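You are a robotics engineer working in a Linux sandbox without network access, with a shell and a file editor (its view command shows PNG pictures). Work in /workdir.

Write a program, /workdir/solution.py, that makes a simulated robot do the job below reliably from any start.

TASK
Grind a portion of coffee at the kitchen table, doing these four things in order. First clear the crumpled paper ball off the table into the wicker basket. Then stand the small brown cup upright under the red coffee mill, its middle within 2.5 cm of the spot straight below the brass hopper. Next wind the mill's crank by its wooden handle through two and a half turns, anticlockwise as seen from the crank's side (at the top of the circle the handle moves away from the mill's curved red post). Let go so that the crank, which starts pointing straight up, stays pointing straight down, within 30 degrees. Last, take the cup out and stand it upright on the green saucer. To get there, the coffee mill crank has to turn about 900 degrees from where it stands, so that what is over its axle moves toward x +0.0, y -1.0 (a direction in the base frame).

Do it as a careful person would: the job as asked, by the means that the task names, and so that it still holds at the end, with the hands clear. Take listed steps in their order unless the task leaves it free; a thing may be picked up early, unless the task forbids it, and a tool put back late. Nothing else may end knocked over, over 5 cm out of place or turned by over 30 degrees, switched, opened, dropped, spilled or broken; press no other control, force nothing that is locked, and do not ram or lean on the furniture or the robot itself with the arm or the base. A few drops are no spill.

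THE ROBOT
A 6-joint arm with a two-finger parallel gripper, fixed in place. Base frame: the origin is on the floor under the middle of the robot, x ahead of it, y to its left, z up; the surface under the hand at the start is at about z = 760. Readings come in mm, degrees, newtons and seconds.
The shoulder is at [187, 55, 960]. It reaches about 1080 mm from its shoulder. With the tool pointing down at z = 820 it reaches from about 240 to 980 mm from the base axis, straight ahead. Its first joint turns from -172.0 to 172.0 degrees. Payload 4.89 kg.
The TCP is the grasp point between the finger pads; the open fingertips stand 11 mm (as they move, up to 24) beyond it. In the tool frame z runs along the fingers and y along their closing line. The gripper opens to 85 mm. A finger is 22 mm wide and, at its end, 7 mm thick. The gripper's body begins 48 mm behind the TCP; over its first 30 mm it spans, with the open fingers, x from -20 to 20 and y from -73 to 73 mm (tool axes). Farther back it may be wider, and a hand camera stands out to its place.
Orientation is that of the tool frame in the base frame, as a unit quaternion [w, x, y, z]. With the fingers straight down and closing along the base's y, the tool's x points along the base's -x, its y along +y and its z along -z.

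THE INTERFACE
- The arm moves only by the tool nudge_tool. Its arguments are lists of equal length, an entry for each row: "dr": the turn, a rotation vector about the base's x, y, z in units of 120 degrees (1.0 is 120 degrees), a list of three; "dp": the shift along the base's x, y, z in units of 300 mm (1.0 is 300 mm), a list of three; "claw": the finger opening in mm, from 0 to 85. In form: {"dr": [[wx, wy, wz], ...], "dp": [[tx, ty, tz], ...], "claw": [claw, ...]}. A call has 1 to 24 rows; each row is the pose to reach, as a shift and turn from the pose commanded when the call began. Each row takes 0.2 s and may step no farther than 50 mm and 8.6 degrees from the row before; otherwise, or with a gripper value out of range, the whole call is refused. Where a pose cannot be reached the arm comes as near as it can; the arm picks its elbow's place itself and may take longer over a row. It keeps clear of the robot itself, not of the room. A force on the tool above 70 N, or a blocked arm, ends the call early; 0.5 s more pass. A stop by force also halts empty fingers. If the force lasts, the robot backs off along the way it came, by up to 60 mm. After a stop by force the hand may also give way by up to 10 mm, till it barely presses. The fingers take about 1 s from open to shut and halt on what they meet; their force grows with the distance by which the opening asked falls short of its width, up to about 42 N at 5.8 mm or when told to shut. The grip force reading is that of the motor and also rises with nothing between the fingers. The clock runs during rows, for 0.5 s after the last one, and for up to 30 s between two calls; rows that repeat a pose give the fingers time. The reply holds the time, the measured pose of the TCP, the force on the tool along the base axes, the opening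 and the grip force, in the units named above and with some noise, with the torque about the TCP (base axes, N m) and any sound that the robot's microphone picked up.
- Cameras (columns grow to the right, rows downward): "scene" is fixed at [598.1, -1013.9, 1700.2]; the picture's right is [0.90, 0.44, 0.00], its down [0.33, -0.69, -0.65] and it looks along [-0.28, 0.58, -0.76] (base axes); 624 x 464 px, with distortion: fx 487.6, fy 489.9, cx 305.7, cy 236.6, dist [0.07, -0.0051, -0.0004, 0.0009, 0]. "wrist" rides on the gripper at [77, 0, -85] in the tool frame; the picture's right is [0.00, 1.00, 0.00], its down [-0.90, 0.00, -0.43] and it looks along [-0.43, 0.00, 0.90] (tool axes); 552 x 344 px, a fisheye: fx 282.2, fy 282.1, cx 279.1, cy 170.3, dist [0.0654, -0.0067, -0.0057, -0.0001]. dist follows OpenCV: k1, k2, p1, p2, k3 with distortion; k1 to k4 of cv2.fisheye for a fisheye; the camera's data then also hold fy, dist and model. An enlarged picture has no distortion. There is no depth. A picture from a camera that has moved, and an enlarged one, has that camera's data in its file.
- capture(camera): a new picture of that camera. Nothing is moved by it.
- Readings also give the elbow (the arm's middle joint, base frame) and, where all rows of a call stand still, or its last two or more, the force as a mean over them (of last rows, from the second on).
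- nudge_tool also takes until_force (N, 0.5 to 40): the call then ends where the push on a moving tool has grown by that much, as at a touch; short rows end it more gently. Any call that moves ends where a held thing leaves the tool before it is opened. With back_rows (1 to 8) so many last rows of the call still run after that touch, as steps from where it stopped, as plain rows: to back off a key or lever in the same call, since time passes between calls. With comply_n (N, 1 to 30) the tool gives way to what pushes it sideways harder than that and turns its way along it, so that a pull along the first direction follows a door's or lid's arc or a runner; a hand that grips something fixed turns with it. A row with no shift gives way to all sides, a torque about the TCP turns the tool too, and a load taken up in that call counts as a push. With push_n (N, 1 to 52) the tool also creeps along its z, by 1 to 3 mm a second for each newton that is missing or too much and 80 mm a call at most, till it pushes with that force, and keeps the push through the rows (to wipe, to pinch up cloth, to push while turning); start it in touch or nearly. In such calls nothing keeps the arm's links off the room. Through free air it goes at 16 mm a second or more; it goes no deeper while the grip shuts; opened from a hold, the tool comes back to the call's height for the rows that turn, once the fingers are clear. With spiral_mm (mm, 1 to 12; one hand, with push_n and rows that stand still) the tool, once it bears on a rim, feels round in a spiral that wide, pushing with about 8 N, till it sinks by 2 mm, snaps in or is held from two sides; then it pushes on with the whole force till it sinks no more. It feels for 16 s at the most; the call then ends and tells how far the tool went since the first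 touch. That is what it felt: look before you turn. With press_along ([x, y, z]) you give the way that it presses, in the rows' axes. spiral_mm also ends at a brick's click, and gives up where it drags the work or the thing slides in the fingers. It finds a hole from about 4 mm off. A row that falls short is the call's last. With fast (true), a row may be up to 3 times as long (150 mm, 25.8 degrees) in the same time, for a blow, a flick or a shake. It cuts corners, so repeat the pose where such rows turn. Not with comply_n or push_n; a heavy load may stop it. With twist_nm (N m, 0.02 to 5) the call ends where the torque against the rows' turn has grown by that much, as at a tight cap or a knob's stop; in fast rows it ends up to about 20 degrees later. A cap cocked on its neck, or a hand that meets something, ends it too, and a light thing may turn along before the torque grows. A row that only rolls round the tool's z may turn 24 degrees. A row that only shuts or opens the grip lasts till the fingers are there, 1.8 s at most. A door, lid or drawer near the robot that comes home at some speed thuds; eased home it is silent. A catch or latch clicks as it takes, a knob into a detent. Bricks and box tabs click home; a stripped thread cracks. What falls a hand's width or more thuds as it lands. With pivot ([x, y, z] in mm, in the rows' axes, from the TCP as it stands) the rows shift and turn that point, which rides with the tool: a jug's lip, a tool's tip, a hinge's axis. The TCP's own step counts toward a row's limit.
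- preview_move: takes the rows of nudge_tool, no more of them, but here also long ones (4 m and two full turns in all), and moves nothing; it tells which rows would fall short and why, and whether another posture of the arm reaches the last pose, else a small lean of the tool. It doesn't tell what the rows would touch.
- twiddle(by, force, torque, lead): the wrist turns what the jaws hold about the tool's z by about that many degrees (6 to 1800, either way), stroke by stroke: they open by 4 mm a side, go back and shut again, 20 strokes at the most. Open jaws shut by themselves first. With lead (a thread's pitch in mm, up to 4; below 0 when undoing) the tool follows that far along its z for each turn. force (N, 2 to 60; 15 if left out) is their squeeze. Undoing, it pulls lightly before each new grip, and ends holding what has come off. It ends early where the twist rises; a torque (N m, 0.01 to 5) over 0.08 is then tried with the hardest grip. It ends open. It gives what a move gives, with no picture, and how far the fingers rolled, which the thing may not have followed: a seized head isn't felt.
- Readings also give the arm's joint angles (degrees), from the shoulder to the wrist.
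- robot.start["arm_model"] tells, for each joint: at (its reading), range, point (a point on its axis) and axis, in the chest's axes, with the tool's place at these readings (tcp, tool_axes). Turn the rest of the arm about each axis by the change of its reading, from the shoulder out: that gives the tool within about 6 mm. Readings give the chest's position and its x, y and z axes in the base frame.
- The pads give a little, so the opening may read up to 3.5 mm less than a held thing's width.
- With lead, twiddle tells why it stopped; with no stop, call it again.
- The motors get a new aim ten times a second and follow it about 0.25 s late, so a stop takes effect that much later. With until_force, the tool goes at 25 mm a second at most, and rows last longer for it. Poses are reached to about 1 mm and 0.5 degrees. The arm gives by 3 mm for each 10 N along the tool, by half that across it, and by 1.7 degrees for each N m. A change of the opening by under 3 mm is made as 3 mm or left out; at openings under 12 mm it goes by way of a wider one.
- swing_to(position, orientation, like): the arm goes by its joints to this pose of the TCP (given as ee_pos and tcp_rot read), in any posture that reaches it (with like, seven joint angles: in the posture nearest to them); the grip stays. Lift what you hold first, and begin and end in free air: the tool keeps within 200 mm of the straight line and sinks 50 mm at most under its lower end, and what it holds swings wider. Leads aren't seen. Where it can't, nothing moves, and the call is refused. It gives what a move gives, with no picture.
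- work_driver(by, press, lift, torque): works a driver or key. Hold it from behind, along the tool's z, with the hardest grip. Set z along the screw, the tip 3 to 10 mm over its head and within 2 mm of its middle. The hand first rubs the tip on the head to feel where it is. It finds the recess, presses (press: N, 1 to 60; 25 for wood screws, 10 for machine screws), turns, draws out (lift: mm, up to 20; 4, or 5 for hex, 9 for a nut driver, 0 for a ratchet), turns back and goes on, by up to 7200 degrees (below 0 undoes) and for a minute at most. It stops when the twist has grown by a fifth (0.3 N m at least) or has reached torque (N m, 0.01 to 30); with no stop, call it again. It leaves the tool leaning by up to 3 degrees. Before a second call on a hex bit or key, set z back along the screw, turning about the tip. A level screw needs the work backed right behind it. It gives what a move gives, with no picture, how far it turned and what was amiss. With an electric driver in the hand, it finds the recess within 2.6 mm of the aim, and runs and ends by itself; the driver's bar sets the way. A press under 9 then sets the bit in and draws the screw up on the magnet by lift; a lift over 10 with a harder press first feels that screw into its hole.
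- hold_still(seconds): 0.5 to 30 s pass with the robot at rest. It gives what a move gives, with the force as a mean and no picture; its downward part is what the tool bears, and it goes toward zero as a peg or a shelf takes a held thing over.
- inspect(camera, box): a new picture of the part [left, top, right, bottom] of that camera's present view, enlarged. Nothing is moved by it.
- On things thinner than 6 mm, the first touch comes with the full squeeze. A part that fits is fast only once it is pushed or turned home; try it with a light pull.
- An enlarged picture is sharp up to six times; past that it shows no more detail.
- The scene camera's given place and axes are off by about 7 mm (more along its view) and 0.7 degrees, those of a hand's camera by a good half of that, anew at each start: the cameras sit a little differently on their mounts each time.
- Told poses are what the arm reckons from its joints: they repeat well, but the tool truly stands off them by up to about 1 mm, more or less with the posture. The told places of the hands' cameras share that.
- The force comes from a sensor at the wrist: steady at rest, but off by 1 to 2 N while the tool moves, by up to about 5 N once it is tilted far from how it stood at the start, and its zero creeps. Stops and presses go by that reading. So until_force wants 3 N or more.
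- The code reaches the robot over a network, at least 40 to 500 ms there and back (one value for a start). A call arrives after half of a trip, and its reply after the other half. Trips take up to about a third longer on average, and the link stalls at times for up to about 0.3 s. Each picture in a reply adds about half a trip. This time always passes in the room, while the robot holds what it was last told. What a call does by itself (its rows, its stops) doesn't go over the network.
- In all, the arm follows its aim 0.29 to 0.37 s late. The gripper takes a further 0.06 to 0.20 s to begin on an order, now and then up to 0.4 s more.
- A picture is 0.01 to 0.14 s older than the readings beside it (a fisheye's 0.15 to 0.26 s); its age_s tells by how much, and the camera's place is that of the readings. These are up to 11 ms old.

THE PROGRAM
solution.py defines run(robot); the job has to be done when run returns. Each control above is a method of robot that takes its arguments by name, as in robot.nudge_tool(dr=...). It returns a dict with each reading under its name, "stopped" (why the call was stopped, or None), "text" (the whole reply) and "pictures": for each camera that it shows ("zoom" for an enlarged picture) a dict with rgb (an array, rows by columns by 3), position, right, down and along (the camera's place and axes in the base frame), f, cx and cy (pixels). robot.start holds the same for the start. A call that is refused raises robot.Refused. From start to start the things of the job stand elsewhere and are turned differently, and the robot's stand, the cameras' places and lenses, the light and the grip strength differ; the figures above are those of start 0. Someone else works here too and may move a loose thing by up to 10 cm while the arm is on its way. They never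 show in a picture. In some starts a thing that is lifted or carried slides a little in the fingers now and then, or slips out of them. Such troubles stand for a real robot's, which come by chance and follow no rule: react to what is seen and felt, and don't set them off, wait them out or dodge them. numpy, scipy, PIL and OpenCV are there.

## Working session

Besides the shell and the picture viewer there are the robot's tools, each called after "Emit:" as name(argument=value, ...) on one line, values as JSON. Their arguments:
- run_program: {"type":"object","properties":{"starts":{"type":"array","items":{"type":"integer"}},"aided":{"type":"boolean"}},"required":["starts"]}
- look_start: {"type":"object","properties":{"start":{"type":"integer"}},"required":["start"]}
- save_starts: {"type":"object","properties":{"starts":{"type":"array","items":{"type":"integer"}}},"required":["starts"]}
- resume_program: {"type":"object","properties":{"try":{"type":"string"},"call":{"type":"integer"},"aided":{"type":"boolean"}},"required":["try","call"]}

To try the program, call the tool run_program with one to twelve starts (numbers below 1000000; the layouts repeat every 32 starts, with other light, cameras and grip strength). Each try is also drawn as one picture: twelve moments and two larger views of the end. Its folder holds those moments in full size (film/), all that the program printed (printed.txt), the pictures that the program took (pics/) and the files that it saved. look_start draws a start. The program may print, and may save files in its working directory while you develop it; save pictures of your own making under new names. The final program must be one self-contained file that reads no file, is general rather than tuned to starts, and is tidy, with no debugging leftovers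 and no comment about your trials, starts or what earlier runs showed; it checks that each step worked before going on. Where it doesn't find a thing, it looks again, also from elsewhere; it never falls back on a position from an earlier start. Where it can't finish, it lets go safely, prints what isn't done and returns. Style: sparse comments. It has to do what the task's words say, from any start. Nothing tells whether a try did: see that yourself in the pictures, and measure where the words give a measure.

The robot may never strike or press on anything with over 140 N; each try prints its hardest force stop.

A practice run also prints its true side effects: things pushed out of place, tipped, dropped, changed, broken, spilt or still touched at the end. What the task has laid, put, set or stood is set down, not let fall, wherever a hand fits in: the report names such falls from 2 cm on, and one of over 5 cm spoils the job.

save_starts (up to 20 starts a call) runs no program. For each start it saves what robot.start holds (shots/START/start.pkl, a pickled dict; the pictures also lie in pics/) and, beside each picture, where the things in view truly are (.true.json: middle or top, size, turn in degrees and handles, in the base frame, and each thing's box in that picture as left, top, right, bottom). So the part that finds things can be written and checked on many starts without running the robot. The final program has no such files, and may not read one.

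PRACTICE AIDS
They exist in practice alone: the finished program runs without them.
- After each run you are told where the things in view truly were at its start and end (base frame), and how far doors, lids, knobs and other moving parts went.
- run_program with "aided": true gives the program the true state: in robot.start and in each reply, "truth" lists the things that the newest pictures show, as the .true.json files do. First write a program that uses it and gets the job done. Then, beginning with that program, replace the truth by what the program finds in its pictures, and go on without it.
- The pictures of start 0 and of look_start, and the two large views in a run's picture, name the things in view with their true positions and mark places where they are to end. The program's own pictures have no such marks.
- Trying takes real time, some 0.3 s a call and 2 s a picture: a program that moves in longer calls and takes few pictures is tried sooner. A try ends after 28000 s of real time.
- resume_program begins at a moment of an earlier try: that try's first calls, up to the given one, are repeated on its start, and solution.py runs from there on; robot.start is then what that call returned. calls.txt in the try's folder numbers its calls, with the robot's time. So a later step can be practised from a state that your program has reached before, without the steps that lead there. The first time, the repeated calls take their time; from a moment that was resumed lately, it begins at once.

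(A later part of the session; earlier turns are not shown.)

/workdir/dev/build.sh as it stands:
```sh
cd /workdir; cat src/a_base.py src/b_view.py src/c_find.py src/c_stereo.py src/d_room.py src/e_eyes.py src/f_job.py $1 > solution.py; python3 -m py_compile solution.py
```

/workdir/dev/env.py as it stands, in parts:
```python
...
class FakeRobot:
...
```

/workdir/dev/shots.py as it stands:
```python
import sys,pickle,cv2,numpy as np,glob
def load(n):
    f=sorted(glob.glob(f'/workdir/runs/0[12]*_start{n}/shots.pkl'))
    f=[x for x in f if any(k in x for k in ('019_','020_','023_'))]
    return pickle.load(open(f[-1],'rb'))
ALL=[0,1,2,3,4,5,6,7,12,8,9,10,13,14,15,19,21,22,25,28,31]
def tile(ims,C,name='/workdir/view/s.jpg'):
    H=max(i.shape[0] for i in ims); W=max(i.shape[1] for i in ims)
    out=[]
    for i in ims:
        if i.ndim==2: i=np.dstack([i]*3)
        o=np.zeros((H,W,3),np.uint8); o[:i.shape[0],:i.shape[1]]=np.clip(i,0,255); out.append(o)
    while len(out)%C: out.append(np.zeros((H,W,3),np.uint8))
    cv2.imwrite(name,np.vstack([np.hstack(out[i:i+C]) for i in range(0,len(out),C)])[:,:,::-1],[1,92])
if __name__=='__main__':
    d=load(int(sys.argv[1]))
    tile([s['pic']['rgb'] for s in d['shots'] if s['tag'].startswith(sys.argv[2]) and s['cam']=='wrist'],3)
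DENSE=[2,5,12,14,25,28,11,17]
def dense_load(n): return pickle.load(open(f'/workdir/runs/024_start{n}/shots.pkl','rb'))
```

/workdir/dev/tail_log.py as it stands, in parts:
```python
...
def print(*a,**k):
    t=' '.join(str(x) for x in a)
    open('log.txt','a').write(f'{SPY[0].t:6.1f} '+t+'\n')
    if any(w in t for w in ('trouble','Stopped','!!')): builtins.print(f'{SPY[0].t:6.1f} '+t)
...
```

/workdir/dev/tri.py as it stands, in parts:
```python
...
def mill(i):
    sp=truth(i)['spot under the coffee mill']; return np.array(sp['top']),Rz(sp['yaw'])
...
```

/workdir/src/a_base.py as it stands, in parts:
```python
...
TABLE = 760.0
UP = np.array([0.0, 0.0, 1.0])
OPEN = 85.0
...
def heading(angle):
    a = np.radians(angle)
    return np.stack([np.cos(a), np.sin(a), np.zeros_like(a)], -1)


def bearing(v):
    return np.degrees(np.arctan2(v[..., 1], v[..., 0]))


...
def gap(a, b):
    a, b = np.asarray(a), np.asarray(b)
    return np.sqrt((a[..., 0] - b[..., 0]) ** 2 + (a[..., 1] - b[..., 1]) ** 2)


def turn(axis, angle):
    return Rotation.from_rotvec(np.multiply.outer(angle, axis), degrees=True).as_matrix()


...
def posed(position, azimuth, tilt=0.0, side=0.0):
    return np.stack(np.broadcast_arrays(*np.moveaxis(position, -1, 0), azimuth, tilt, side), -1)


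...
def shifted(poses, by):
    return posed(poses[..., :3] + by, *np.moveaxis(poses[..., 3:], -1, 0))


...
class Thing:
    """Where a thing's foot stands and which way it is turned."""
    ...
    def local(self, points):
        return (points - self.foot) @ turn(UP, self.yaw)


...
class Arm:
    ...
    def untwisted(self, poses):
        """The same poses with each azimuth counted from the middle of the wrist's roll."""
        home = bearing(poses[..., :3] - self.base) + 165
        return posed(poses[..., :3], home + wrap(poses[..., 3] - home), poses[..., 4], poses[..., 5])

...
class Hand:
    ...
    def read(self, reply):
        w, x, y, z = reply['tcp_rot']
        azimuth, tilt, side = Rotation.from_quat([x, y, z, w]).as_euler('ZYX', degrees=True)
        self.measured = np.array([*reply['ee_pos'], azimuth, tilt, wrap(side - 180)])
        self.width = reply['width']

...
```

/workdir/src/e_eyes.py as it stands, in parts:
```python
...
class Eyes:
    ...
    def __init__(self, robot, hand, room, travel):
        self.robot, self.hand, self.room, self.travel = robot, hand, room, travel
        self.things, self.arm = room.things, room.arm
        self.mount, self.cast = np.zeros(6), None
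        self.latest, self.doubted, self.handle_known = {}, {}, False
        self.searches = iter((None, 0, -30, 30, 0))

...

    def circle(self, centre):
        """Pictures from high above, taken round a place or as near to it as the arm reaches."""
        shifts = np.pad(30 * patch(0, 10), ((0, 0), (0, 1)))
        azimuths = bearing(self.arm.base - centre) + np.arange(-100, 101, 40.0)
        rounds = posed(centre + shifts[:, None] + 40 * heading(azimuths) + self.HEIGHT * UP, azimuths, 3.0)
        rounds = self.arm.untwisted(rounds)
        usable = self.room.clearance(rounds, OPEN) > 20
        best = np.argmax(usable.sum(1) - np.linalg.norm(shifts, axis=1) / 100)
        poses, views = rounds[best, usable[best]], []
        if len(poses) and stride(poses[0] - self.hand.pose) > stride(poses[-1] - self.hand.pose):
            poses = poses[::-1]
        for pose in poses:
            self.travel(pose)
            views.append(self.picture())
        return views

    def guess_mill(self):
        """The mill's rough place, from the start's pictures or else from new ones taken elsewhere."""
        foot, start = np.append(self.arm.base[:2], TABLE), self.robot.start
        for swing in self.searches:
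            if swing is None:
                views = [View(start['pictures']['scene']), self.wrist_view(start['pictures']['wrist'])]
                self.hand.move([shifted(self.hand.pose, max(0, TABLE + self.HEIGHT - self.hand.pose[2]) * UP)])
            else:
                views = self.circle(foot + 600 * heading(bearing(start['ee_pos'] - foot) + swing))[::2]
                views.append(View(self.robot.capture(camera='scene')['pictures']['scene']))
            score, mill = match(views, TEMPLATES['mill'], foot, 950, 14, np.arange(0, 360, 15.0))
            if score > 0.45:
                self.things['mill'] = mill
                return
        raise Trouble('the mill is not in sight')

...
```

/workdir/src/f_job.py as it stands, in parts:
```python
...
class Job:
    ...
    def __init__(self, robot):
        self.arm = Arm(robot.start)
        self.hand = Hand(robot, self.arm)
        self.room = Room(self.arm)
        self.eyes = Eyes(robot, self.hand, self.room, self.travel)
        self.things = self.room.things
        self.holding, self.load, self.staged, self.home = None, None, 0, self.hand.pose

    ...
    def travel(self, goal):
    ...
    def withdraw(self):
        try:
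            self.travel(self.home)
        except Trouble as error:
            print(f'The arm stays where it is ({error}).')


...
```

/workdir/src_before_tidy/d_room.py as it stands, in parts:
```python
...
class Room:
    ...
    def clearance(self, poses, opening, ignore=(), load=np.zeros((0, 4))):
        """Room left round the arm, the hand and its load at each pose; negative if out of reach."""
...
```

Emit:
run_program(starts=[160,161,162,163,164,165,166,167,168,169,170,171])

```text
start 160: the program ran to its end; ended at 461 s after 242 calls; force stops 0; side effects: none; picture: runs/035_start160/film.png
truly, at the start (base frame, mm): paper ball middle [220.0, -781.0, 778.0], turned 56.0 degrees; wicker basket middle [240.0, -365.0, 812.0], turned -101.0 degrees; coffee cup middle [430.0, -530.0, 789.0], turned -63.0 degrees; spot under the coffee mill top [470.0, -445.0, 760.0], turned 0.0 degrees; coffee mill crank middle [550.0, -445.0, 963.0], turned to 0.0 degrees (shut 0.0, open 360.0); glass saucer middle [600.0, -600.0, 771.0], turned 0.0 degrees; kitchen roll middle [-160.0, -480.0, 880.0], turned 0.0 degrees; glass plate middle [42.0, -675.0, 770.0], turned 0.0 degrees
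truly, at the end (base frame, mm): paper ball middle [233.0, -374.0, 784.0], turned 76.0 degrees; wicker basket middle [240.0, -365.0, 812.0], turned -101.0 degrees; coffee cup middle [593.0, -606.0, 796.0], turned -135.0 degrees; spot under the coffee mill top [470.0, -445.0, 760.0], turned 0.0 degrees; coffee mill crank middle [550.0, -443.0, 867.0], turned to 902.1 degrees (shut 0.0, open 360.0); glass saucer middle [600.0, -600.0, 771.0], turned 0.0 degrees; nutcracker lever middle [730.0, -410.0, 950.0], turned to 0.0 degrees (shut 0.0, open 76.0); sugar bowl middle [595.0, -750.0, 791.0], turned 0.0 degrees; pestle middle [484.0, -695.0, 776.0], turned 0.0 degrees; walnut middle [698.0, -726.0, 782.0], turned -126.0 degrees; walnut middle [741.0, -706.0, 780.0], turned 163.0 degrees; walnut middle [698.0, -774.0, 781.0], turned -54.0 degrees; clay dish middle [730.0, -750.0, 778.0], turned 0.0 degrees; mortar middle [380.0, -670.0, 804.0], turned 0.0 degrees; nutcracker middle [730.0, -447.0, 801.0], turned 0.0 degrees; walnut middle [770.0, -750.0, 781.0], turned 90.0 degrees
truly, parts that move: coffee mill crank turns from 0 (shut) to 360 (open) degrees: 0 at the start, -0.1 to 902.1 on the way, 902.1 at the end; nutcracker lever turns from 0 (shut) to 76 (open) degrees: 0 at the start, 0 to 0 on the way, 0 at the end; pastry press lever turns from 0 (shut) to 76 (open) degrees: 0 at the start, 0 to 0 on the way, 0 at the end
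All four steps are done.
The arm stays where it is (no free way).

start 161: the program ran to its end; ended at 444 s after 238 calls; force stops 0; side effects: none; picture: runs/035_start161/film.png
truly, at the start (base frame, mm): paper ball middle [511.0, 595.0, 778.0], turned 44.0 degrees; wicker basket middle [455.0, 299.0, 812.0], turned 138.0 degrees; coffee cup middle [211.0, 465.0, 789.0], turned -53.0 degrees; spot under the coffee mill top [230.0, 612.0, 760.0], turned 135.0 degrees; coffee mill crank middle [173.0, 668.0, 963.0], turned to 0.0 degrees (shut 0.0, open 360.0); glass saucer middle [247.0, 813.0, 771.0], turned 135.0 degrees; kitchen roll middle [700.0, 191.0, 880.0], turned 135.0 degrees
truly, at the end (base frame, mm): paper ball middle [487.0, 334.0, 784.0], turned 7.0 degrees; wicker basket middle [455.0, 299.0, 812.0], turned 138.0 degrees; coffee cup middle [256.0, 815.0, 796.0], turned 14.0 degrees; spot under the coffee mill top [230.0, 612.0, 760.0], turned 135.0 degrees; coffee mill crank middle [172.0, 667.0, 867.0], turned to 901.8 degrees (shut 0.0, open 360.0); glass saucer middle [247.0, 813.0, 771.0], turned 135.0 degrees; kitchen roll middle [700.0, 191.0, 880.0], turned 135.0 degrees
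truly, parts that move: coffee mill crank turns from 0 (shut) to 360 (open) degrees: 0 at the start, -0.1 to 901.8 on the way, 901.8 at the end; nutcracker lever turns from 0 (shut) to 76 (open) degrees: 0 at the start, 0 to 0 on the way, 0 at the end; pastry press lever turns from 0 (shut) to 76 (open) degrees: 0 at the start, 0 to 0 on the way, 0 at the end
All four steps are done.

start 162: the program ran to its end; ended at 427 s after 210 calls; force stops 0; side effects: none; picture: runs/035_start162/film.png
truly, at the start (base frame, mm): paper ball middle [758.0, 130.0, 778.0], turned -178.0 degrees; wicker basket middle [474.0, -6.0, 812.0], turned 145.0 degrees; coffee cup middle [445.0, 253.0, 789.0], turned 139.0 degrees; spot under the coffee mill top [545.0, 370.0, 760.0], turned 90.0 degrees; coffee mill crank middle [545.0, 450.0, 963.0], turned to 0.0 degrees (shut 0.0, open 360.0); glass saucer middle [700.0, 500.0, 771.0], turned 90.0 degrees; kitchen roll middle [580.0, -260.0, 880.0], turned 90.0 degrees; glass plate middle [775.0, -58.0, 770.0], turned 90.0 degrees; mortar middle [770.0, 280.0, 804.0], turned 90.0 degrees
truly, at the end (base frame, mm): paper ball middle [449.0, -14.0, 784.0], turned 157.0 degrees; wicker basket middle [474.0, -6.0, 812.0], turned 145.0 degrees; coffee cup middle [692.0, 507.0, 796.0], turned 139.0 degrees; spot under the coffee mill top [545.0, 370.0, 760.0], turned 90.0 degrees; coffee mill crank middle [542.0, 450.0, 867.0], turned to 902.7 degrees (shut 0.0, open 360.0); glass saucer middle [700.0, 500.0, 771.0], turned 90.0 degrees; kitchen roll middle [580.0, -260.0, 880.0], turned 90.0 degrees; glass plate middle [775.0, -58.0, 770.0], turned 90.0 degrees; mortar middle [770.0, 280.0, 804.0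], turned 90.0 degrees
truly, parts that move: coffee mill crank turns from 0 (shut) to 360 (open) degrees: 0 at the start, -0.1 to 902.7 on the way, 902.7 at the end; nutcracker lever turns from 0 (shut) to 76 (open) degrees: 0 at the start, 0 to 0 on the way, 0 at the end; pastry press lever turns from 0 (shut) to 76 (open) degrees: 0 at the start, 0 to 0 on the way, 0 at the end
All four steps are done.

start 163: the program ran to its end; ended at 449 s after 221 calls; force stops 0; side effects: none; picture: runs/035_start163/film.png
truly, at the start (base frame, mm): paper ball middle [616.0, -555.0, 778.0], turned 117.0 degrees; wicker basket middle [322.0, -398.0, 812.0], turned 133.0 degrees; coffee cup middle [527.0, -306.0, 789.0], turned -60.0 degrees; spot under the coffee mill top [576.0, -195.0, 760.0], turned 45.0 degrees; coffee mill crank middle [633.0, -138.0, 963.0], turned to 0.0 degrees (shut 0.0, open 360.0); glass saucer middle [778.0, -212.0, 771.0], turned 45.0 degrees; kitchen roll middle [155.0, -665.0, 880.0], turned 45.0 degrees
truly, at the end (base frame, mm): paper ball middle [311.0, -378.0, 784.0], turned 83.0 degrees; wicker basket middle [322.0, -398.0, 812.0], turned 133.0 degrees; coffee cup middle [776.0, -221.0, 796.0], turned -102.0 degrees; spot under the coffee mill top [576.0, -195.0, 760.0], turned 45.0 degrees; coffee mill crank middle [631.0, -136.0, 867.0], turned to 902.6 degrees (shut 0.0, open 360.0); glass saucer middle [778.0, -212.0, 771.0], turned 45.0 degrees; kitchen roll middle [155.0, -665.0, 880.0], turned 45.0 degrees
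truly, parts that move: coffee mill crank turns from 0 (shut) to 360 (open) degrees: 0 at the start, -0.2 to 902.6 on the way, 902.6 at the end; nutcracker lever turns from 0 (shut) to 76 (open) degrees: 0 at the start, 0 to 0 on the way, 0 at the end; pastry press lever turns from 0 (shut) to 76 (open) degrees: 0 at the start, 0 to 0 on the way, 0 at the end
All four steps are done.

start 164: the program ran to its end; ended at 473 s after 241 calls; force stops 0; side effects: none; picture: runs/035_start164/film.png
truly, at the start (base frame, mm): paper ball middle [357.0, -735.0, 778.0], turned 80.0 degrees; wicker basket middle [232.0, -347.0, 812.0], turned 2.0 degrees; coffee cup middle [537.0, -528.0, 789.0], turned -135.0 degrees; spot under the coffee mill top [570.0, -445.0, 760.0], turned 0.0 degrees; coffee mill crank middle [650.0, -445.0, 963.0], turned to 0.0 degrees (shut 0.0, open 360.0); glass saucer middle [700.0, -600.0, 771.0], turned 0.0 degrees
truly, at the end (base frame, mm): paper ball middle [241.0, -350.0, 784.0], turned 118.0 degrees; wicker basket middle [232.0, -347.0, 812.0], turned 2.0 degrees; coffee cup middle [692.0, -604.0, 796.0], turned -155.0 degrees; spot under the coffee mill top [570.0, -445.0, 760.0], turned 0.0 degrees; coffee mill crank middle [650.0, -443.0, 867.0], turned to 902.5 degrees (shut 0.0, open 360.0); glass saucer middle [700.0, -600.0, 771.0], turned 0.0 degrees
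truly, parts that move: coffee mill crank turns from 0 (shut) to 360 (open) degrees: 0 at the start, 0 to 902.5 on the way, 902.5 at the end; nutcracker lever turns from 0 (shut) to 76 (open) degrees: 0 at the start, 0 to 0 on the way, 0 at the end; pastry press lever turns from 0 (shut) to 76 (open) degrees: 0 at the start, 0 to 0 on the way, 0 at the end
All four steps are done.

start 165: the program ran to its end; ended at 446 s after 226 calls; force stops 0; side effects: none; picture: runs/035_start165/film.png
truly, at the start (base frame, mm): paper ball middle [922.0, -31.0, 778.0], turned -21.0 degrees; wicker basket middle [540.0, -198.0, 812.0], turned 99.0 degrees; coffee cup middle [523.0, 28.0, 789.0], turned -130.0 degrees; spot under the coffee mill top [595.0, 220.0, 760.0], turned 90.0 degrees; coffee mill crank middle [595.0, 300.0, 963.0], turned to 0.0 degrees (shut 0.0, open 360.0); glass saucer middle [750.0, 350.0, 771.0], turned 90.0 degrees; nutcracker lever middle [560.0, 480.0, 950.0], turned to 0.0 degrees (shut 0.0, open 76.0)
truly, at the end (base frame, mm): paper ball middle [540.0, -213.0, 784.0], turned -36.0 degrees; wicker basket middle [540.0, -198.0, 812.0], turned 99.0 degrees; coffee cup middle [743.0, 359.0, 796.0], turned 132.0 degrees; spot under the coffee mill top [595.0, 220.0, 760.0], turned 90.0 degrees; coffee mill crank middle [594.0, 300.0, 867.0], turned to 901.3 degrees (shut 0.0, open 360.0); glass saucer middle [750.0, 350.0, 771.0], turned 90.0 degrees; nutcracker lever middle [560.0, 480.0, 950.0], turned to 0.0 degrees (shut 0.0, open 76.0)
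truly, parts that move: coffee mill crank turns from 0 (shut) to 360 (open) degrees: 0 at the start, 0 to 901.3 on the way, 901.3 at the end; nutcracker lever turns from 0 (shut) to 76 (open) degrees: 0 at the start, 0 to 0 on the way, 0 at the end; pastry press lever turns from 0 (shut) to 76 (open) degrees: 0 at the start, 0 to 0 on the way, 0 at the end
All four steps are done.

start 166: the program ran to its end; ended at 445 s after 221 calls; force stops 0; side effects: none; picture: runs/035_start166/film.png
truly, at the start (base frame, mm): paper ball middle [589.0, 500.0, 778.0], turned -63.0 degrees; wicker basket middle [441.0, 201.0, 812.0], turned -137.0 degrees; coffee cup middle [376.0, 504.0, 789.0], turned -149.0 degrees; spot under the coffee mill top [265.0, 506.0, 760.0], turned 135.0 degrees; coffee mill crank middle [209.0, 562.0, 963.0], turned to 0.0 degrees (shut 0.0, open 360.0); glass saucer middle [283.0, 707.0, 771.0], turned 135.0 degrees
truly, at the end (base frame, mm): paper ball middle [454.0, 182.0, 784.0], turned -65.0 degrees; wicker basket middle [441.0, 201.0, 812.0], turned -137.0 degrees; coffee cup middle [273.0, 705.0, 796.0], turned -166.0 degrees; spot under the coffee mill top [265.0, 506.0, 760.0], turned 135.0 degrees; coffee mill crank middle [207.0, 561.0, 867.0], turned to 902.3 degrees (shut 0.0, open 360.0); glass saucer middle [283.0, 707.0, 771.0], turned 135.0 degrees
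truly, parts that move: coffee mill crank turns from 0 (shut) to 360 (open) degrees: 0 at the start, -0.1 to 902.3 on the way, 902.3 at the end; nutcracker lever turns from 0 (shut) to 76 (open) degrees: 0 at the start, 0 to 0 on the way, 0 at the end; pastry press lever turns from 0 (shut) to 76 (open) degrees: 0 at the start, 0 to 0 on the way, 0 at the end
All four steps are done.

start 167: the program ran to its end; ended at 405 s after 210 calls; force stops 0; side effects: none; picture: runs/035_start167/film.png
truly, at the start (base frame, mm): paper ball middle [487.0, 541.0, 778.0], turned -33.0 degrees; wicker basket middle [412.0, 246.0, 812.0], turned 53.0 degrees; coffee cup middle [312.0, 538.0, 789.0], turned 154.0 degrees; spot under the coffee mill top [194.0, 576.0, 760.0], turned 135.0 degrees; coffee mill crank middle [138.0, 633.0, 963.0], turned to 0.0 degrees (shut 0.0, open 360.0); glass saucer middle [212.0, 778.0, 771.0], turned 135.0 degrees; kitchen roll middle [665.0, 156.0, 880.0], turned 135.0 degrees
truly, at the end (base frame, mm): paper ball middle [388.0, 250.0, 784.0], turned -2.0 degrees; wicker basket middle [412.0, 246.0, 812.0], turned 53.0 degrees; coffee cup middle [203.0, 783.0, 796.0], turned 147.0 degrees; spot under the coffee mill top [194.0, 576.0, 760.0], turned 135.0 degrees; coffee mill crank middle [136.0, 631.0, 867.0], turned to 902.5 degrees (shut 0.0, open 360.0); glass saucer middle [212.0, 778.0, 771.0], turned 135.0 degrees; kitchen roll middle [665.0, 156.0, 880.0], turned 135.0 degrees
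truly, parts that move: coffee mill crank turns from 0 (shut) to 360 (open) degrees: 0 at the start, 0 to 902.5 on the way, 902.5 at the end; nutcracker lever turns from 0 (shut) to 76 (open) degrees: 0 at the start, 0 to 0 on the way, 0 at the end; pastry press lever turns from 0 (shut) to 76 (open) degrees: 0 at the start, 0 to 0 on the way, 0 at the end
All four steps are done.

start 168: the program ran to its end; ended at 393 s after 219 calls; force stops 0; side effects: none; picture: runs/035_start168/film.png
truly, at the start (base frame, mm): paper ball middle [597.0, 642.0, 778.0], turned 92.0 degrees; wicker basket middle [437.0, 296.0, 812.0], turned 133.0 degrees; coffee cup middle [321.0, 525.0, 789.0], turned 27.0 degrees; spot under the coffee mill top [230.0, 612.0, 760.0], turned 135.0 degrees; coffee mill crank middle [173.0, 668.0, 963.0], turned to 0.0 degrees (shut 0.0, open 360.0); glass saucer middle [247.0, 813.0, 771.0], turned 135.0 degrees; kitchen roll middle [700.0, 191.0, 880.0], turned 135.0 degrees
truly, at the end (base frame, mm): paper ball middle [406.0, 318.0, 784.0], turned 101.0 degrees; wicker basket middle [437.0, 296.0, 812.0], turned 133.0 degrees; coffee cup middle [256.0, 811.0, 796.0], turned -14.0 degrees; spot under the coffee mill top [230.0, 612.0, 760.0], turned 135.0 degrees; coffee mill crank middle [172.0, 667.0, 867.0], turned to 901.6 degrees (shut 0.0, open 360.0); glass saucer middle [247.0, 813.0, 771.0], turned 135.0 degrees; kitchen roll middle [700.0, 191.0, 880.0], turned 135.0 degrees
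truly, parts that move: coffee mill crank turns from 0 (shut) to 360 (open) degrees: 0 at the start, 0 to 901.6 on the way, 901.6 at the end; nutcracker lever turns from 0 (shut) to 76 (open) degrees: 0 at the start, 0 to 0 on the way, 0 at the end; pastry press lever turns from 0 (shut) to 76 (open) degrees: 0 at the start, 0 to 0 on the way, 0 at the end
All four steps are done.

start 169: the program ran to its end; ended at 424 s after 225 calls; force stops 0; side effects: none; picture: runs/035_start169/film.png
truly, at the start (base frame, mm): paper ball middle [707.0, -495.0, 778.0], turned -15.0 degrees; wicker basket middle [327.0, -391.0, 812.0], turned -52.0 degrees; coffee cup middle [433.0, -170.0, 789.0], turned -39.0 degrees; spot under the coffee mill top [647.0, -124.0, 760.0], turned 45.0 degrees; coffee mill crank middle [704.0, -67.0, 963.0], turned to 0.0 degrees (shut 0.0, open 360.0); glass saucer middle [849.0, -141.0, 771.0], turned 45.0 degrees; nutcracker lever middle [806.0, 85.0, 950.0], turned to 0.0 degrees (shut 0.0, open 76.0)
truly, at the end (base frame, mm): paper ball middle [340.0, -359.0, 784.0], turned -2.0 degrees; wicker basket middle [327.0, -391.0, 812.0], turned -52.0 degrees; coffee cup middle [846.0, -150.0, 796.0], turned -105.0 degrees; spot under the coffee mill top [647.0, -124.0, 760.0], turned 45.0 degrees; coffee mill crank middle [702.0, -66.0, 867.0], turned to 902.3 degrees (shut 0.0, open 360.0); glass saucer middle [849.0, -141.0, 771.0], turned 45.0 degrees; nutcracker lever middle [806.0, 85.0, 950.0], turned to 0.0 degrees (shut 0.0, open 76.0)
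truly, parts that move: coffee mill crank turns from 0 (shut) to 360 (open) degrees: 0 at the start, -0.2 to 902.3 on the way, 902.3 at the end; nutcracker lever turns from 0 (shut) to 76 (open) degrees: 0 at the start, 0 to 0 on the way, 0 at the end; pastry press lever turns from 0 (shut) to 76 (open) degrees: 0 at the start, 0 to 0 on the way, 0 at the end
All four steps are done.

start 170: the program ran to its end; ended at 494 s after 245 calls; force stops 0; side effects: none; picture: runs/035_start170/film.png
truly, at the start (base frame, mm): paper ball middle [678.0, 628.0, 778.0], turned 41.0 degrees; wicker basket middle [511.0, 274.0, 812.0], turned -52.0 degrees; coffee cup middle [425.0, 547.0, 789.0], turned -87.0 degrees; spot under the coffee mill top [301.0, 612.0, 760.0], turned 135.0 degrees; coffee mill crank middle [244.0, 668.0, 963.0], turned to 0.0 degrees (shut 0.0, open 360.0); glass saucer middle [318.0, 813.0, 771.0], turned 135.0 degrees
truly, at the end (base frame, mm): paper ball middle [531.0, 282.0, 784.0], turned 72.0 degrees; wicker basket middle [511.0, 274.0, 812.0], turned -52.0 degrees; coffee cup middle [310.0, 808.0, 796.0], turned -147.0 degrees; spot under the coffee mill top [301.0, 612.0, 760.0], turned 135.0 degrees; coffee mill crank middle [243.0, 667.0, 867.0], turned to 901.5 degrees (shut 0.0, open 360.0); glass saucer middle [318.0, 813.0, 771.0], turned 135.0 degrees
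truly, parts that move: coffee mill crank turns from 0 (shut) to 360 (open) degrees: 0 at the start, 0 to 901.5 on the way, 901.5 at the end; nutcracker lever turns from 0 (shut) to 76 (open) degrees: 0 at the start, 0 to 0 on the way, 0 at the end; pastry press lever turns from 0 (shut) to 76 (open) degrees: 0 at the start, 0 to 0 on the way, 0 at the end; flip turns from 0 (shut) to 125 (open) degrees: -0 at the start, -0 to -0 on the way, -0 at the end
All four steps are done.

start 171: the program ran to its end; ended at 387 s after 210 calls; force stops 0; side effects: none; picture: runs/035_start171/film.png
truly, at the start (base frame, mm): paper ball middle [928.0, -5.0, 778.0], turned -59.0 degrees; wicker basket middle [507.0, -130.0, 812.0], turned -91.0 degrees; coffee cup middle [634.0, 90.0, 789.0], turned 81.0 degrees; spot under the coffee mill top [595.0, 220.0, 760.0], turned 90.0 degrees; coffee mill crank middle [595.0, 300.0, 963.0], turned to 0.0 degrees (shut 0.0, open 360.0); glass saucer middle [750.0, 350.0, 771.0], turned 90.0 degrees; nutcracker lever middle [560.0, 480.0, 950.0], turned to 0.0 degrees (shut 0.0, open 76.0)
truly, at the end (base frame, mm): paper ball middle [516.0, -122.0, 784.0], turned -92.0 degrees; wicker basket middle [507.0, -130.0, 812.0], turned -91.0 degrees; coffee cup middle [748.0, 360.0, 796.0], turned 99.0 degrees; spot under the coffee mill top [595.0, 220.0, 760.0], turned 90.0 degrees; coffee mill crank middle [593.0, 300.0, 867.0], turned to 901.9 degrees (shut 0.0, open 360.0); glass saucer middle [750.0, 350.0, 771.0], turned 90.0 degrees; nutcracker lever middle [560.0, 480.0, 950.0], turned to 0.0 degrees (shut 0.0, open 76.0)
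truly, parts that move: coffee mill crank turns from 0 (shut) to 360 (open) degrees: 0 at the start, 0 to 901.9 on the way, 901.9 at the end; nutcracker lever turns from 0 (shut) to 76 (open) degrees: 0 at the start, 0 to 0 on the way, 0 at the end; pastry press lever turns from 0 (shut) to 76 (open) degrees: 0 at the start, 0 to 0 on the way, 0 at the end
All four steps are done.
```

View /workdir/runs/035_start160/film.png

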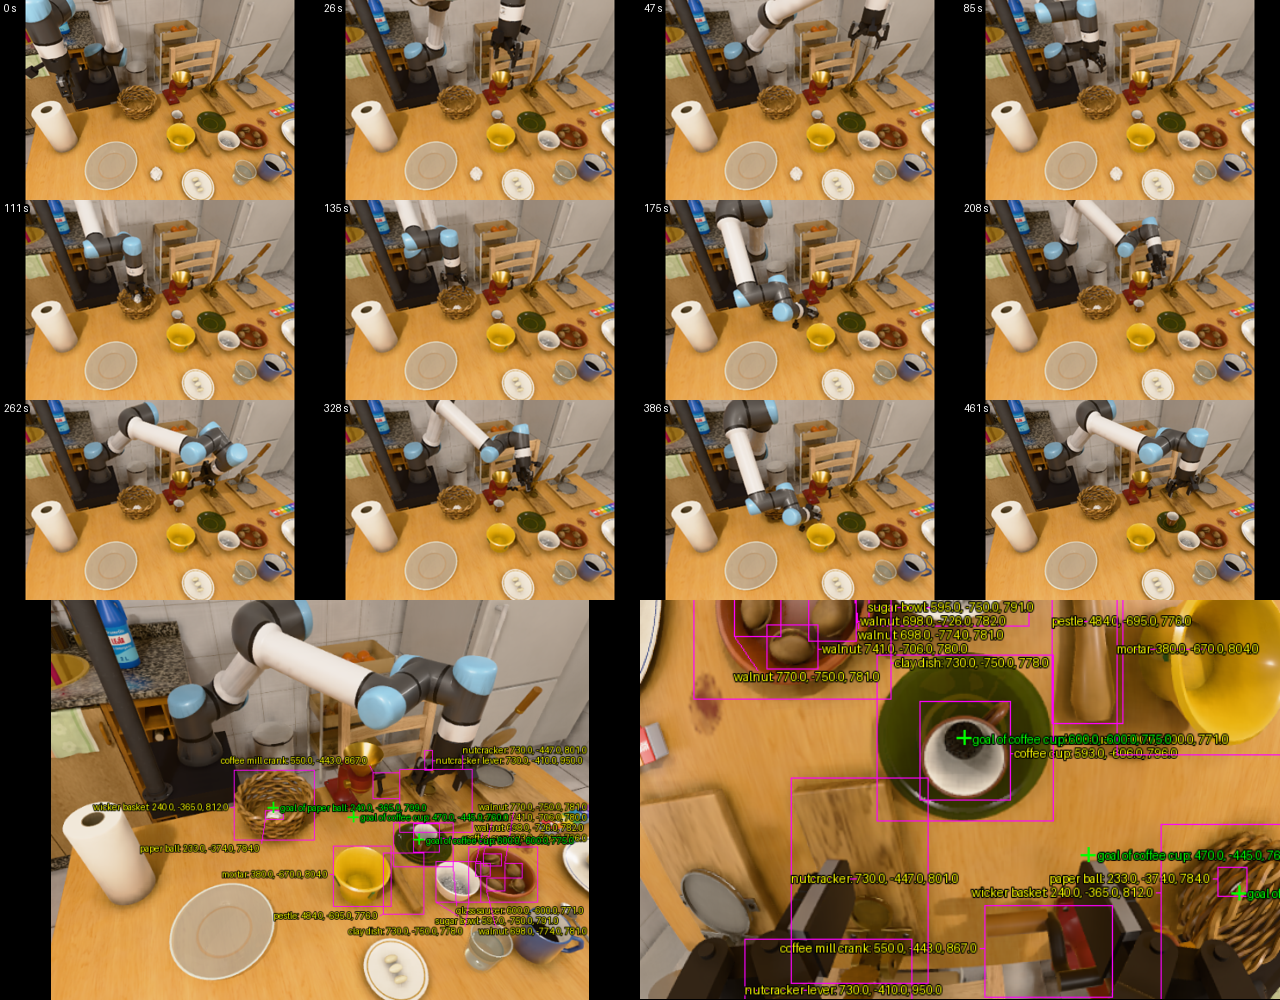

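```bash
cd /workdir; ls runs/035_start160 runs/035_start160/pics | head -20; ls runs/035_start160/pics | wc -l; tail -22 runs/035_start160/calls.txt | cut -c1-220; cat dev/env.py | head -80
```

```text
runs/035_start160:
calls.txt
film
film.png
pics
printed.txt
solution.py

runs/035_start160/pics:
000_scene.json
000_scene.png
000_wrist.json
000_wrist.png
004_wrist.json
004_wrist.png
008_wrist.json
008_wrist.png
011_wrist.json
011_wrist.png
015_wrist.json
90
221 427.4 s nudge_tool
222 428.5 s hold_still
223 428.7 s capture
224 435.5 s nudge_tool
225 436.7 s hold_still
226 436.8 s capture
227 440.4 s nudge_tool
228 442.0 s nudge_tool
229 443.1 s nudge_tool
230 444.7 s nudge_tool
231 447.8 s nudge_tool
232 448.9 s hold_still
233 449.1 s capture
234 451.5 s nudge_tool
235 452.9 s nudge_tool
236 454.7 s nudge_tool
237 456.3 s nudge_tool
238 457.4 s hold_still
239 457.6 s capture
240 459.2 s nudge_tool
241 460.3 s hold_still
242 460.5 s capture
import sys,pickle,glob,time,json,os
sys.path.insert(0,'/workdir/dev')
for f in sorted(glob.glob('/workdir/src/*.py')):
    exec(compile(open(f).read(),f,'exec'))
exec(open('/workdir/dev/world.py').read())
from shots import load,ALL,tile,DENSE,dense_load
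np.set_printoptions(suppress=True,linewidth=200,precision=2)
class FakeRobot:
    def __init__(s,start): s.start=start
def mkview(s,cast='own',mount=None):
    v=View(s['pic'],s.get('cast') if isinstance(cast,str) else cast); v.shot=s
    pose=s['pose']; load=s.get('load')
    for shape in finger_shapes(s.get('width',85)) + ([] if load is None else [load[:, :3]]):
        v.mask(pose[:3] + shape @ tool_axes(pose).T)
    v.remount(s['mount'] if mount is None else mount)
    return v
def replay(path,k,clutter=True):
    d=pickle.load(open(path+'/shots.pkl','rb')); job=Job(FakeRobot(d['start'])); s=d['shots'][k]
    first=next(x for x in d['shots'] if x['tag'].startswith('look'))
    job.things.update({n:Thing(*v) for n,v in first['believed'].items()})
    job.eyes.mount,job.eyes.cast=first['mount'],first['cast']
    views=[mkview(x,None,first['mount']) for x in d['shots'][1:] if x['tag']=='survey' and x['t']<first['t']]
    if clutter: job.room.clutter=Clutter(views,job.room)
    job.things.update({n:Thing(*v) for n,v in s['believed'].items()}); job.hand.pose=job.arm.untwisted(s['pose']); job.room.crank=s['crank']
    return job,d,views
def show(v):
    t=v.tones
    return np.dstack([128+t[...,0]*150,128+t[...,2]*70,128+t[...,1]*100])*(0.5+0.5*v.clear[...,None])
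def plan_map(job,scale=1.2):
    m=job.things['mill']; im=np.full((int(900*scale),int(1150*scale),3),255,np.uint8)
    px=lambda p:(int((p[0]+720)*scale),int((300-p[1])*scale))
    for x,y,r in ((-90,-225,68),(125,-305,52),(255,-290,72),(-428,-230,116),(-100,-435,70),(-630,-35,55)): cv2.circle(im,px((x,y)),int(r*scale),(200,200,200),1)
    for n,t in job.things.items(): cv2.circle(im,px(m.local(t.foot)),int(dict(mill=52,cup=31,ball=28,saucer=79,basket=111)[n]*scale),(0,160,0),1)
    P=m.local(job.room.clutter.points)
    for p in P[np.argsort(P[:,2])]:
        c=cv2.applyColorMap(np.uint8([[min(255,p[2]*1.7)]]),cv2.COLORMAP_JET)[0,0][::-1]; cv2.circle(im,px(p),2,tuple(int(x) for x in c),-1)
    return im
```

```bash
cd /workdir; cat runs/035_start160/pics/000_wrist.json; echo; python3 - <<'E'
import sys; sys.path.insert(0,'dev')
exec(open('dev/env.py').read())
rows=[]
for s in sorted(int(x) for x in os.listdir('shots') if x.isdigit()):
    st=pickle.load(open(f'shots/{s}/start.pkl','rb'))
    job=Job(FakeRobot(st)); p=job.hand.pose
    up=shifted(p,max(0,TABLE+430-p[2])*UP)
    rows.append((s%32,s,p,job.room.clearance(p,85),job.room.clearance(up,85),st['joint angles']))
for r in sorted(rows,key=lambda r:r[:2])[:16]: print(r)
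print('cramped')
for r in rows:
    if r[4]<10: print(r)
P=np.array([r[2] for r in rows]); print(P.min(0),P.max(0))
E
```

```text
{"position": [-105.0, -560.5, 1208.2], "right": [0.0004, 1.0, 0.0014], "down": [0.9023, -0.001, 0.431], "along": [0.431, 0.0011, -0.9023], "f": 282.2, "cx": 279.1, "cy": 170.3, "fy": 282.1, "dist": [0.0654, -0.0067, -0.0057, -0.0001], "model": "fisheye", "age_s": 0.176}
(0, 0, array([ 356.8, -349.7, 1190. ,  180. ,    0. ,    0. ]), array(79.), array(79.), [-66.6, -6.8, 0.0, 89.4, 82.7, 90.0, -66.6])
(0, 32, array([ 555.  ,  -78.7 , 1176.7 ,  180.  ,    0.11,    0.  ]), array(65.68), array(78.98), [-24.5, -1.1, 0.0, 86.1, 85.1, 90.0, -24.5])
(0, 64, array([ 241.6, -491.7, 1163.3,  180. ,    0. ,    0. ]), array(52.3), array(79.), [-84.5, 2.1, 0.0, 84.9, 86.9, 90.0, -84.6])
(0, 96, array([ 535.4 , -166.4 , 1217.5 ,  180.  ,    0.11,    0.  ]), array(106.48), array(106.48), [-34.8, 0.1, 0.0, 79.0, 79.1, 89.9, -34.8])
(1, 1, array([ 410.7 ,  303.5 , 1135.8 ,  179.89,    0.  ,    0.  ]), array(24.8), array(79.), [24.1, -6.5, 0.0, 97.2, 90.7, 90.0, 24.2])
(1, 33, array([ 178.8,  531.1, 1146.5,  180. ,    0. ,    0. ]), array(35.5), array(79.), [63.1, 4.8, 0.0, 84.4, 89.3, 90.0, 63.2])
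(1, 65, array([ 279.8 ,  479.6 , 1157.2 ,  180.  ,    0.11,   -0.23]), array(45.98), array(78.78), [50.7, 2.4, 0.0, 85.5, 88.1, 90.0, 50.7])
(1, 97, array([  29. ,  443.6, 1219.8,  180. ,    0. ,    0. ]), array(108.8), array(108.8), [76.5, -8.0, 0.0, 86.1, 78.0, 90.0, 76.5])
(2, 2, array([ 241.4,  440.7, 1183.8,  180. ,    0. ,    0. ]), array(72.8), array(79.), [51.3, -4.3, 0.0, 88.2, 83.8, 90.0, 51.3])
(2, 34, array([ 558.  ,  -48.3 , 1161.6 ,  180.  ,   -0.23,   -0.11]), array(50.46), array(78.86), [-21.1, -1.1, 0.0, 88.4, 87.0, 90.0, -21.0])
(2, 66, array([ 525.7,  182.5, 1192.9,  180. ,    0. ,    0. ]), array(81.9), array(81.9), [5.9, -1.0, 0.0, 83.6, 82.7, 90.0, 5.9])
(2, 98, array([ 479.5 ,  286.1 , 1123.  ,  179.89,    0.  ,    0.  ]), array(12.), array(79.), [19.0, -0.3, 0.0, 93.2, 93.0, 90.0, 19.1])
(3, 3, array([ 457.8,  151.3, 1174.7,  180. ,    0. ,    0. ]), array(63.7), array(79.), [2.5, -11.7, 0.0, 95.7, 84.1, 90.0, 2.5])
(3, 35, array([ 345.5, -440.8, 1175.3,  180. ,    0. ,    0. ]), array(64.3), array(79.), [-71.8, 2.3, 0.0, 82.9, 85.3, 90.0, -71.8])
(3, 67, array([ 526.3 ,   31.9 , 1129.8 ,  180.  ,    0.11,   -0.11]), array(18.68), array(78.88), [-12.8, -6.0, 0.0, 97.6, 91.6, 89.9, -12.8])
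(3, 99, array([ 417.5,  131.2, 1184.4,  180. ,    0. ,    0. ]), array(73.4), array(79.), [-0.4, -17.9, 0.0, 98.8, 80.9, 90.0, -0.5])
cramped
(18, 82, array([ -29.4 , -559.8 , 1142.3 ,  180.  ,    0.  ,    0.11]), array(-50.), array(-50.), [-112.8, 7.9, 0.0, 81.6, 89.6, 90.0, -112.7])
[-100.9  -559.8  1117.1   179.89   -0.34   -0.23] [ 612.3   531.1  1223.    180.34    0.23    0.23]
```

```bash
cd /workdir; python3 - <<'E'
import sys; sys.path.insert(0,'dev')
exec(open('dev/env.py').read())
rows=[]
for s in sorted(int(x) for x in os.listdir('shots') if x.isdigit()):
    st=pickle.load(open(f'shots/{s}/start.pkl','rb'))
    T=json.load(open(glob.glob(f'shots/{s}/pics/*scene.true.json')[0]))
    T=T if isinstance(T,list) else T.get('things',T)
    m=[t for t in T if t['name'].startswith('spot')]
    if not m: continue
    m=m[0]; p=np.array(st['ee_pos']); mill=Thing(m['top'],m['yaw'])
    rows.append((s,m['yaw'],bearing(p),gap(p,[0,0]),bearing(mill.foot),*mill.local(p)[:2],st['joint angles'][0],st['joint angles'][1]))
R=np.array(rows)
for y in np.unique(R[:,1]):
    Q=R[R[:,1]==y]; print(y,len(Q),sorted(set(int(x)%32 for x in Q[:,0])));print(Q.min(0)[2:],Q.max(0)[2:], (Q[:,2]-Q[:,4]).min(),(Q[:,2]-Q[:,4]).max())
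E
```

```text
0.0 11 [0, 4, 18]
[ -93.01  436.19  -55.83 -405.7   -93.4  -112.8   -13.  ] [ -8.07 575.36 -37.98  85.   366.3  -24.5    7.9 ] -37.17888798054794 35.36409455218393
45.0 26 [3, 9, 12, 14, 15, 20, 21]
[ -66.02  437.63  -23.03 -434.45  -51.9   -90.9   -17.9 ] [ 20.04 612.87   1.44 235.11 342.03   4.3    6.6 ] -47.31670813372024 36.90220463762563
90.0 48 [2, 5, 11, 13, 16, 17, 19, 22, 24, 25, 26, 27, 28, 30, 31]
[ -23.84  440.09   18.83 -444.   -131.6   -42.9   -17.3 ] [ 75.65 634.41  52.02 263.4  323.3   66.4    9.9 ] -43.78829569699752 36.37243934194234
135.0 26 [1, 6, 7, 8, 10, 23, 29]
[  16.72  444.55   62.36 -485.43  -77.71    3.2   -11.2 ] [101.03 641.17  71.39 216.23 300.73  93.    12.2 ] -48.56958512071724 34.363584308296495
```

```bash
cd /workdir; python3 - <<'E'
def sub(f,a,b,n=1):
    s=open(f).read(); assert s.count(a)==n,(f,a,s.count(a)); open(f,'w').write(s.replace(a,b))
sub('src/e_eyes.py',"""                self.hand.move([shifted(self.hand.pose, max(0, TABLE + self.HEIGHT - self.hand.pose[2]) * UP)])
""","""                self.take_off()
""")
sub('src/e_eyes.py',"""    def circle(self, centre):
""","""    def take_off(self):
        \"\"\"Rise above all that is on the table, and swing toward the front till the arm is clear of its mast.\"\"\"
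        reach = np.append(self.hand.pose[:2], max(self.hand.pose[2], TABLE + self.HEIGHT)) - self.arm.base
        swings = np.linspace(0, -bearing(reach), 20)
        way = posed(self.arm.base + turn(UP, swings) @ reach, self.hand.pose[3] + swings)
        self.hand.move(way[:np.argmax(self.room.clearance(way, OPEN) > 0) + 2])
        self.home = self.hand.pose

    def circle(self, centre):
""")
sub('src/e_eyes.py',"""        self.mount, self.cast = np.zeros(6), None
""","""        self.mount, self.cast, self.home = np.zeros(6), None, hand.pose
""")
sub('src/f_job.py',"self.holding, self.load, self.staged, self.home = None, None, 0, self.hand.pose","self.holding, self.load, self.staged = None, None, 0")
sub('src/f_job.py',"self.travel(self.home)","self.travel(self.eyes.home)")
E
sh dev/build.sh; python3 - <<'E'
import sys; sys.path.insert(0,'/workdir/dev')
exec(open('/workdir/dev/env.py').read())
st=pickle.load(open('/workdir/shots/0/start.pkl','rb'))
for b in (-115,-105,-93,-50,0,60,95,108,120):
  for r in (420,520,650):
    job=Job(FakeRobot(st)); job.hand.pose=job.arm.untwisted(posed(r*heading(float(b))+1130*UP,180.0))
    p0=job.hand.pose
    def move(stops,**k): job.hand.pose=stops[-1]; job.n=len(stops)
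    job.hand.move=move
    job.eyes.take_off(); print(b,r,job.room.clearance(p0,85),job.n,job.hand.pose,job.room.clearance(job.hand.pose,85))
E
```

```text
-115 420 -50.0 7 [ 111.25 -445.71 1190.    218.51    0.      0.  ] 79.0
-115 520 -50.0 6 [  70.25 -547.95 1190.    211.76    0.      0.  ] 79.0
-115 650 -50.0 6 [  82.16 -677.17 1190.    211.47    0.      0.  ] 79.0
-105 420 -50.0 6 [ 113.94 -436.04 1190.    209.62    0.      0.  ] 79.0
-105 520 -50.0 5 [  80.98 -538.24 1190.    203.4     0.      0.  ] 79.0
-105 650 -50.0 5 [  97.05 -667.01 1190.    203.15    0.      0.  ] 79.0
-93 420 -50.0 5 [ 135.83 -420.58 1190.    201.28    0.      0.  ] 79.0
-93 520 -50.0 3 [  68.69 -526.49 1190.    190.48    0.      0.  ] 79.0
-93 650 -50.0 3 [  84.05 -655.44 1190.    190.34    0.      0.  ] 79.0
-50 420 19.0 2 [ 286.49 -310.33 1190.    182.99    0.      0.  ] 79.0
-50 520 19.0 2 [ 354.18 -383.86 1190.    182.92    0.      0.  ] 79.0
-50 650 19.0 2 [ 442.2  -479.47 1190.    182.86    0.      0.  ] 79.0
0 420 19.0 2 [ 420.      0.01 1190.    180.      0.      0.  ] 79.0
0 520 19.0 2 [ 520.      0.01 1190.    180.      0.      0.  ] 79.0
0 650 19.0 2 [ 650.      0.01 1190.    180.      0.      0.  ] 79.0
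60 420 -50.0 5 [ 294.77  315.71 1190.    165.77    0.      0.  ] 79.0
60 520 19.0 2 [ 286.93  437.38 1190.    176.52    0.      0.  ] 79.0
60 650 19.0 2 [ 358.01  546.16 1190.    176.59    0.      0.  ] 79.0
95 420 -50.0 5 [ 124.8   424.49 1190.    158.31    0.      0.  ] 79.0
95 520 19.0 2 [   3.35  525.58 1190.    174.66    0.      0.  ] 79.0
95 650 19.0 2 [   3.36  655.51 1190.    174.73    0.      0.  ] 79.0
108 420 -50.0 5 [  51.35  442.16 1190.    155.7     0.      0.  ] 79.0
108 520 19.0 2 [-107.77  514.92 1190.    174.      0.      0.  ] 79.0
108 650 19.0 2 [-135.48  641.87 1190.    174.06    0.      0.  ] 79.0
120 420 -50.0 6 [  34.09  452.27 1190.    146.69    0.      0.  ] 79.0
120 520 19.0 2 [-206.13  484.13 1190.    173.4     0.      0.  ] 79.0
120 650 19.0 2 [-258.33  603.14 1190.    173.45    0.      0.  ] 79.0
```

Emit:
save_starts(starts=[320,324,338,352,356,370,384,388,402,416,420,434,448,452,466,480,484,498,512,530])

```text
shots/320: start.pkl, pics/000_scene.true.json, pics/000_wrist.true.json
shots/324: start.pkl, pics/000_scene.true.json, pics/000_wrist.true.json
shots/338: start.pkl, pics/000_scene.true.json, pics/000_wrist.true.json
shots/352: start.pkl, pics/000_scene.true.json, pics/000_wrist.true.json
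shots/356: start.pkl, pics/000_scene.true.json, pics/000_wrist.true.json
shots/370: start.pkl, pics/000_scene.true.json, pics/000_wrist.true.json
shots/384: start.pkl, pics/000_scene.true.json, pics/000_wrist.true.json
shots/388: start.pkl, pics/000_scene.true.json, pics/000_wrist.true.json
shots/402: start.pkl, pics/000_scene.true.json, pics/000_wrist.true.json
shots/416: start.pkl, pics/000_scene.true.json, pics/000_wrist.true.json
shots/420: start.pkl, pics/000_scene.true.json, pics/000_wrist.true.json
shots/434: start.pkl, pics/000_scene.true.json, pics/000_wrist.true.json
shots/448: start.pkl, pics/000_scene.true.json, pics/000_wrist.true.json
shots/452: start.pkl, pics/000_scene.true.json, pics/000_wrist.true.json
shots/466: start.pkl, pics/000_scene.true.json, pics/000_wrist.true.json
shots/480: start.pkl, pics/000_scene.true.json, pics/000_wrist.true.json
shots/484: start.pkl, pics/000_scene.true.json, pics/000_wrist.true.json
shots/498: start.pkl, pics/000_scene.true.json, pics/000_wrist.true.json
shots/512: start.pkl, pics/000_scene.true.json, pics/000_wrist.true.json
shots/530: start.pkl, pics/000_scene.true.json, pics/000_wrist.true.json
```

Emit:
save_starts(starts=[321,326,327,328,330,343,349,353,358,359,360,362,375,381,385,390,391,392,407,413])

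```text
shots/321: start.pkl, pics/000_scene.true.json, pics/000_wrist.true.json
shots/326: start.pkl, pics/000_scene.true.json, pics/000_wrist.true.json
shots/327: start.pkl, pics/000_scene.true.json, pics/000_wrist.true.json
shots/328: start.pkl, pics/000_scene.true.json, pics/000_wrist.true.json
shots/330: start.pkl, pics/000_scene.true.json, pics/000_wrist.true.json
shots/343: start.pkl, pics/000_scene.true.json, pics/000_wrist.true.json
shots/349: start.pkl, pics/000_scene.true.json, pics/000_wrist.true.json
shots/353: start.pkl, pics/000_scene.true.json, pics/000_wrist.true.json
shots/358: start.pkl, pics/000_scene.true.json, pics/000_wrist.true.json
shots/359: start.pkl, pics/000_scene.true.json, pics/000_wrist.true.json
shots/360: start.pkl, pics/000_scene.true.json, pics/000_wrist.true.json
shots/362: start.pkl, pics/000_scene.true.json, pics/000_wrist.true.json
shots/375: start.pkl, pics/000_scene.true.json, pics/000_wrist.true.json
shots/381: start.pkl, pics/000_scene.true.json, pics/000_wrist.true.json
shots/385: start.pkl, pics/000_scene.true.json, pics/000_wrist.true.json
shots/390: start.pkl, pics/000_scene.true.json, pics/000_wrist.true.json
shots/391: start.pkl, pics/000_scene.true.json, pics/000_wrist.true.json
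shots/392: start.pkl, pics/000_scene.true.json, pics/000_wrist.true.json
shots/407: start.pkl, pics/000_scene.true.json, pics/000_wrist.true.json
shots/413: start.pkl, pics/000_scene.true.json, pics/000_wrist.true.json
```

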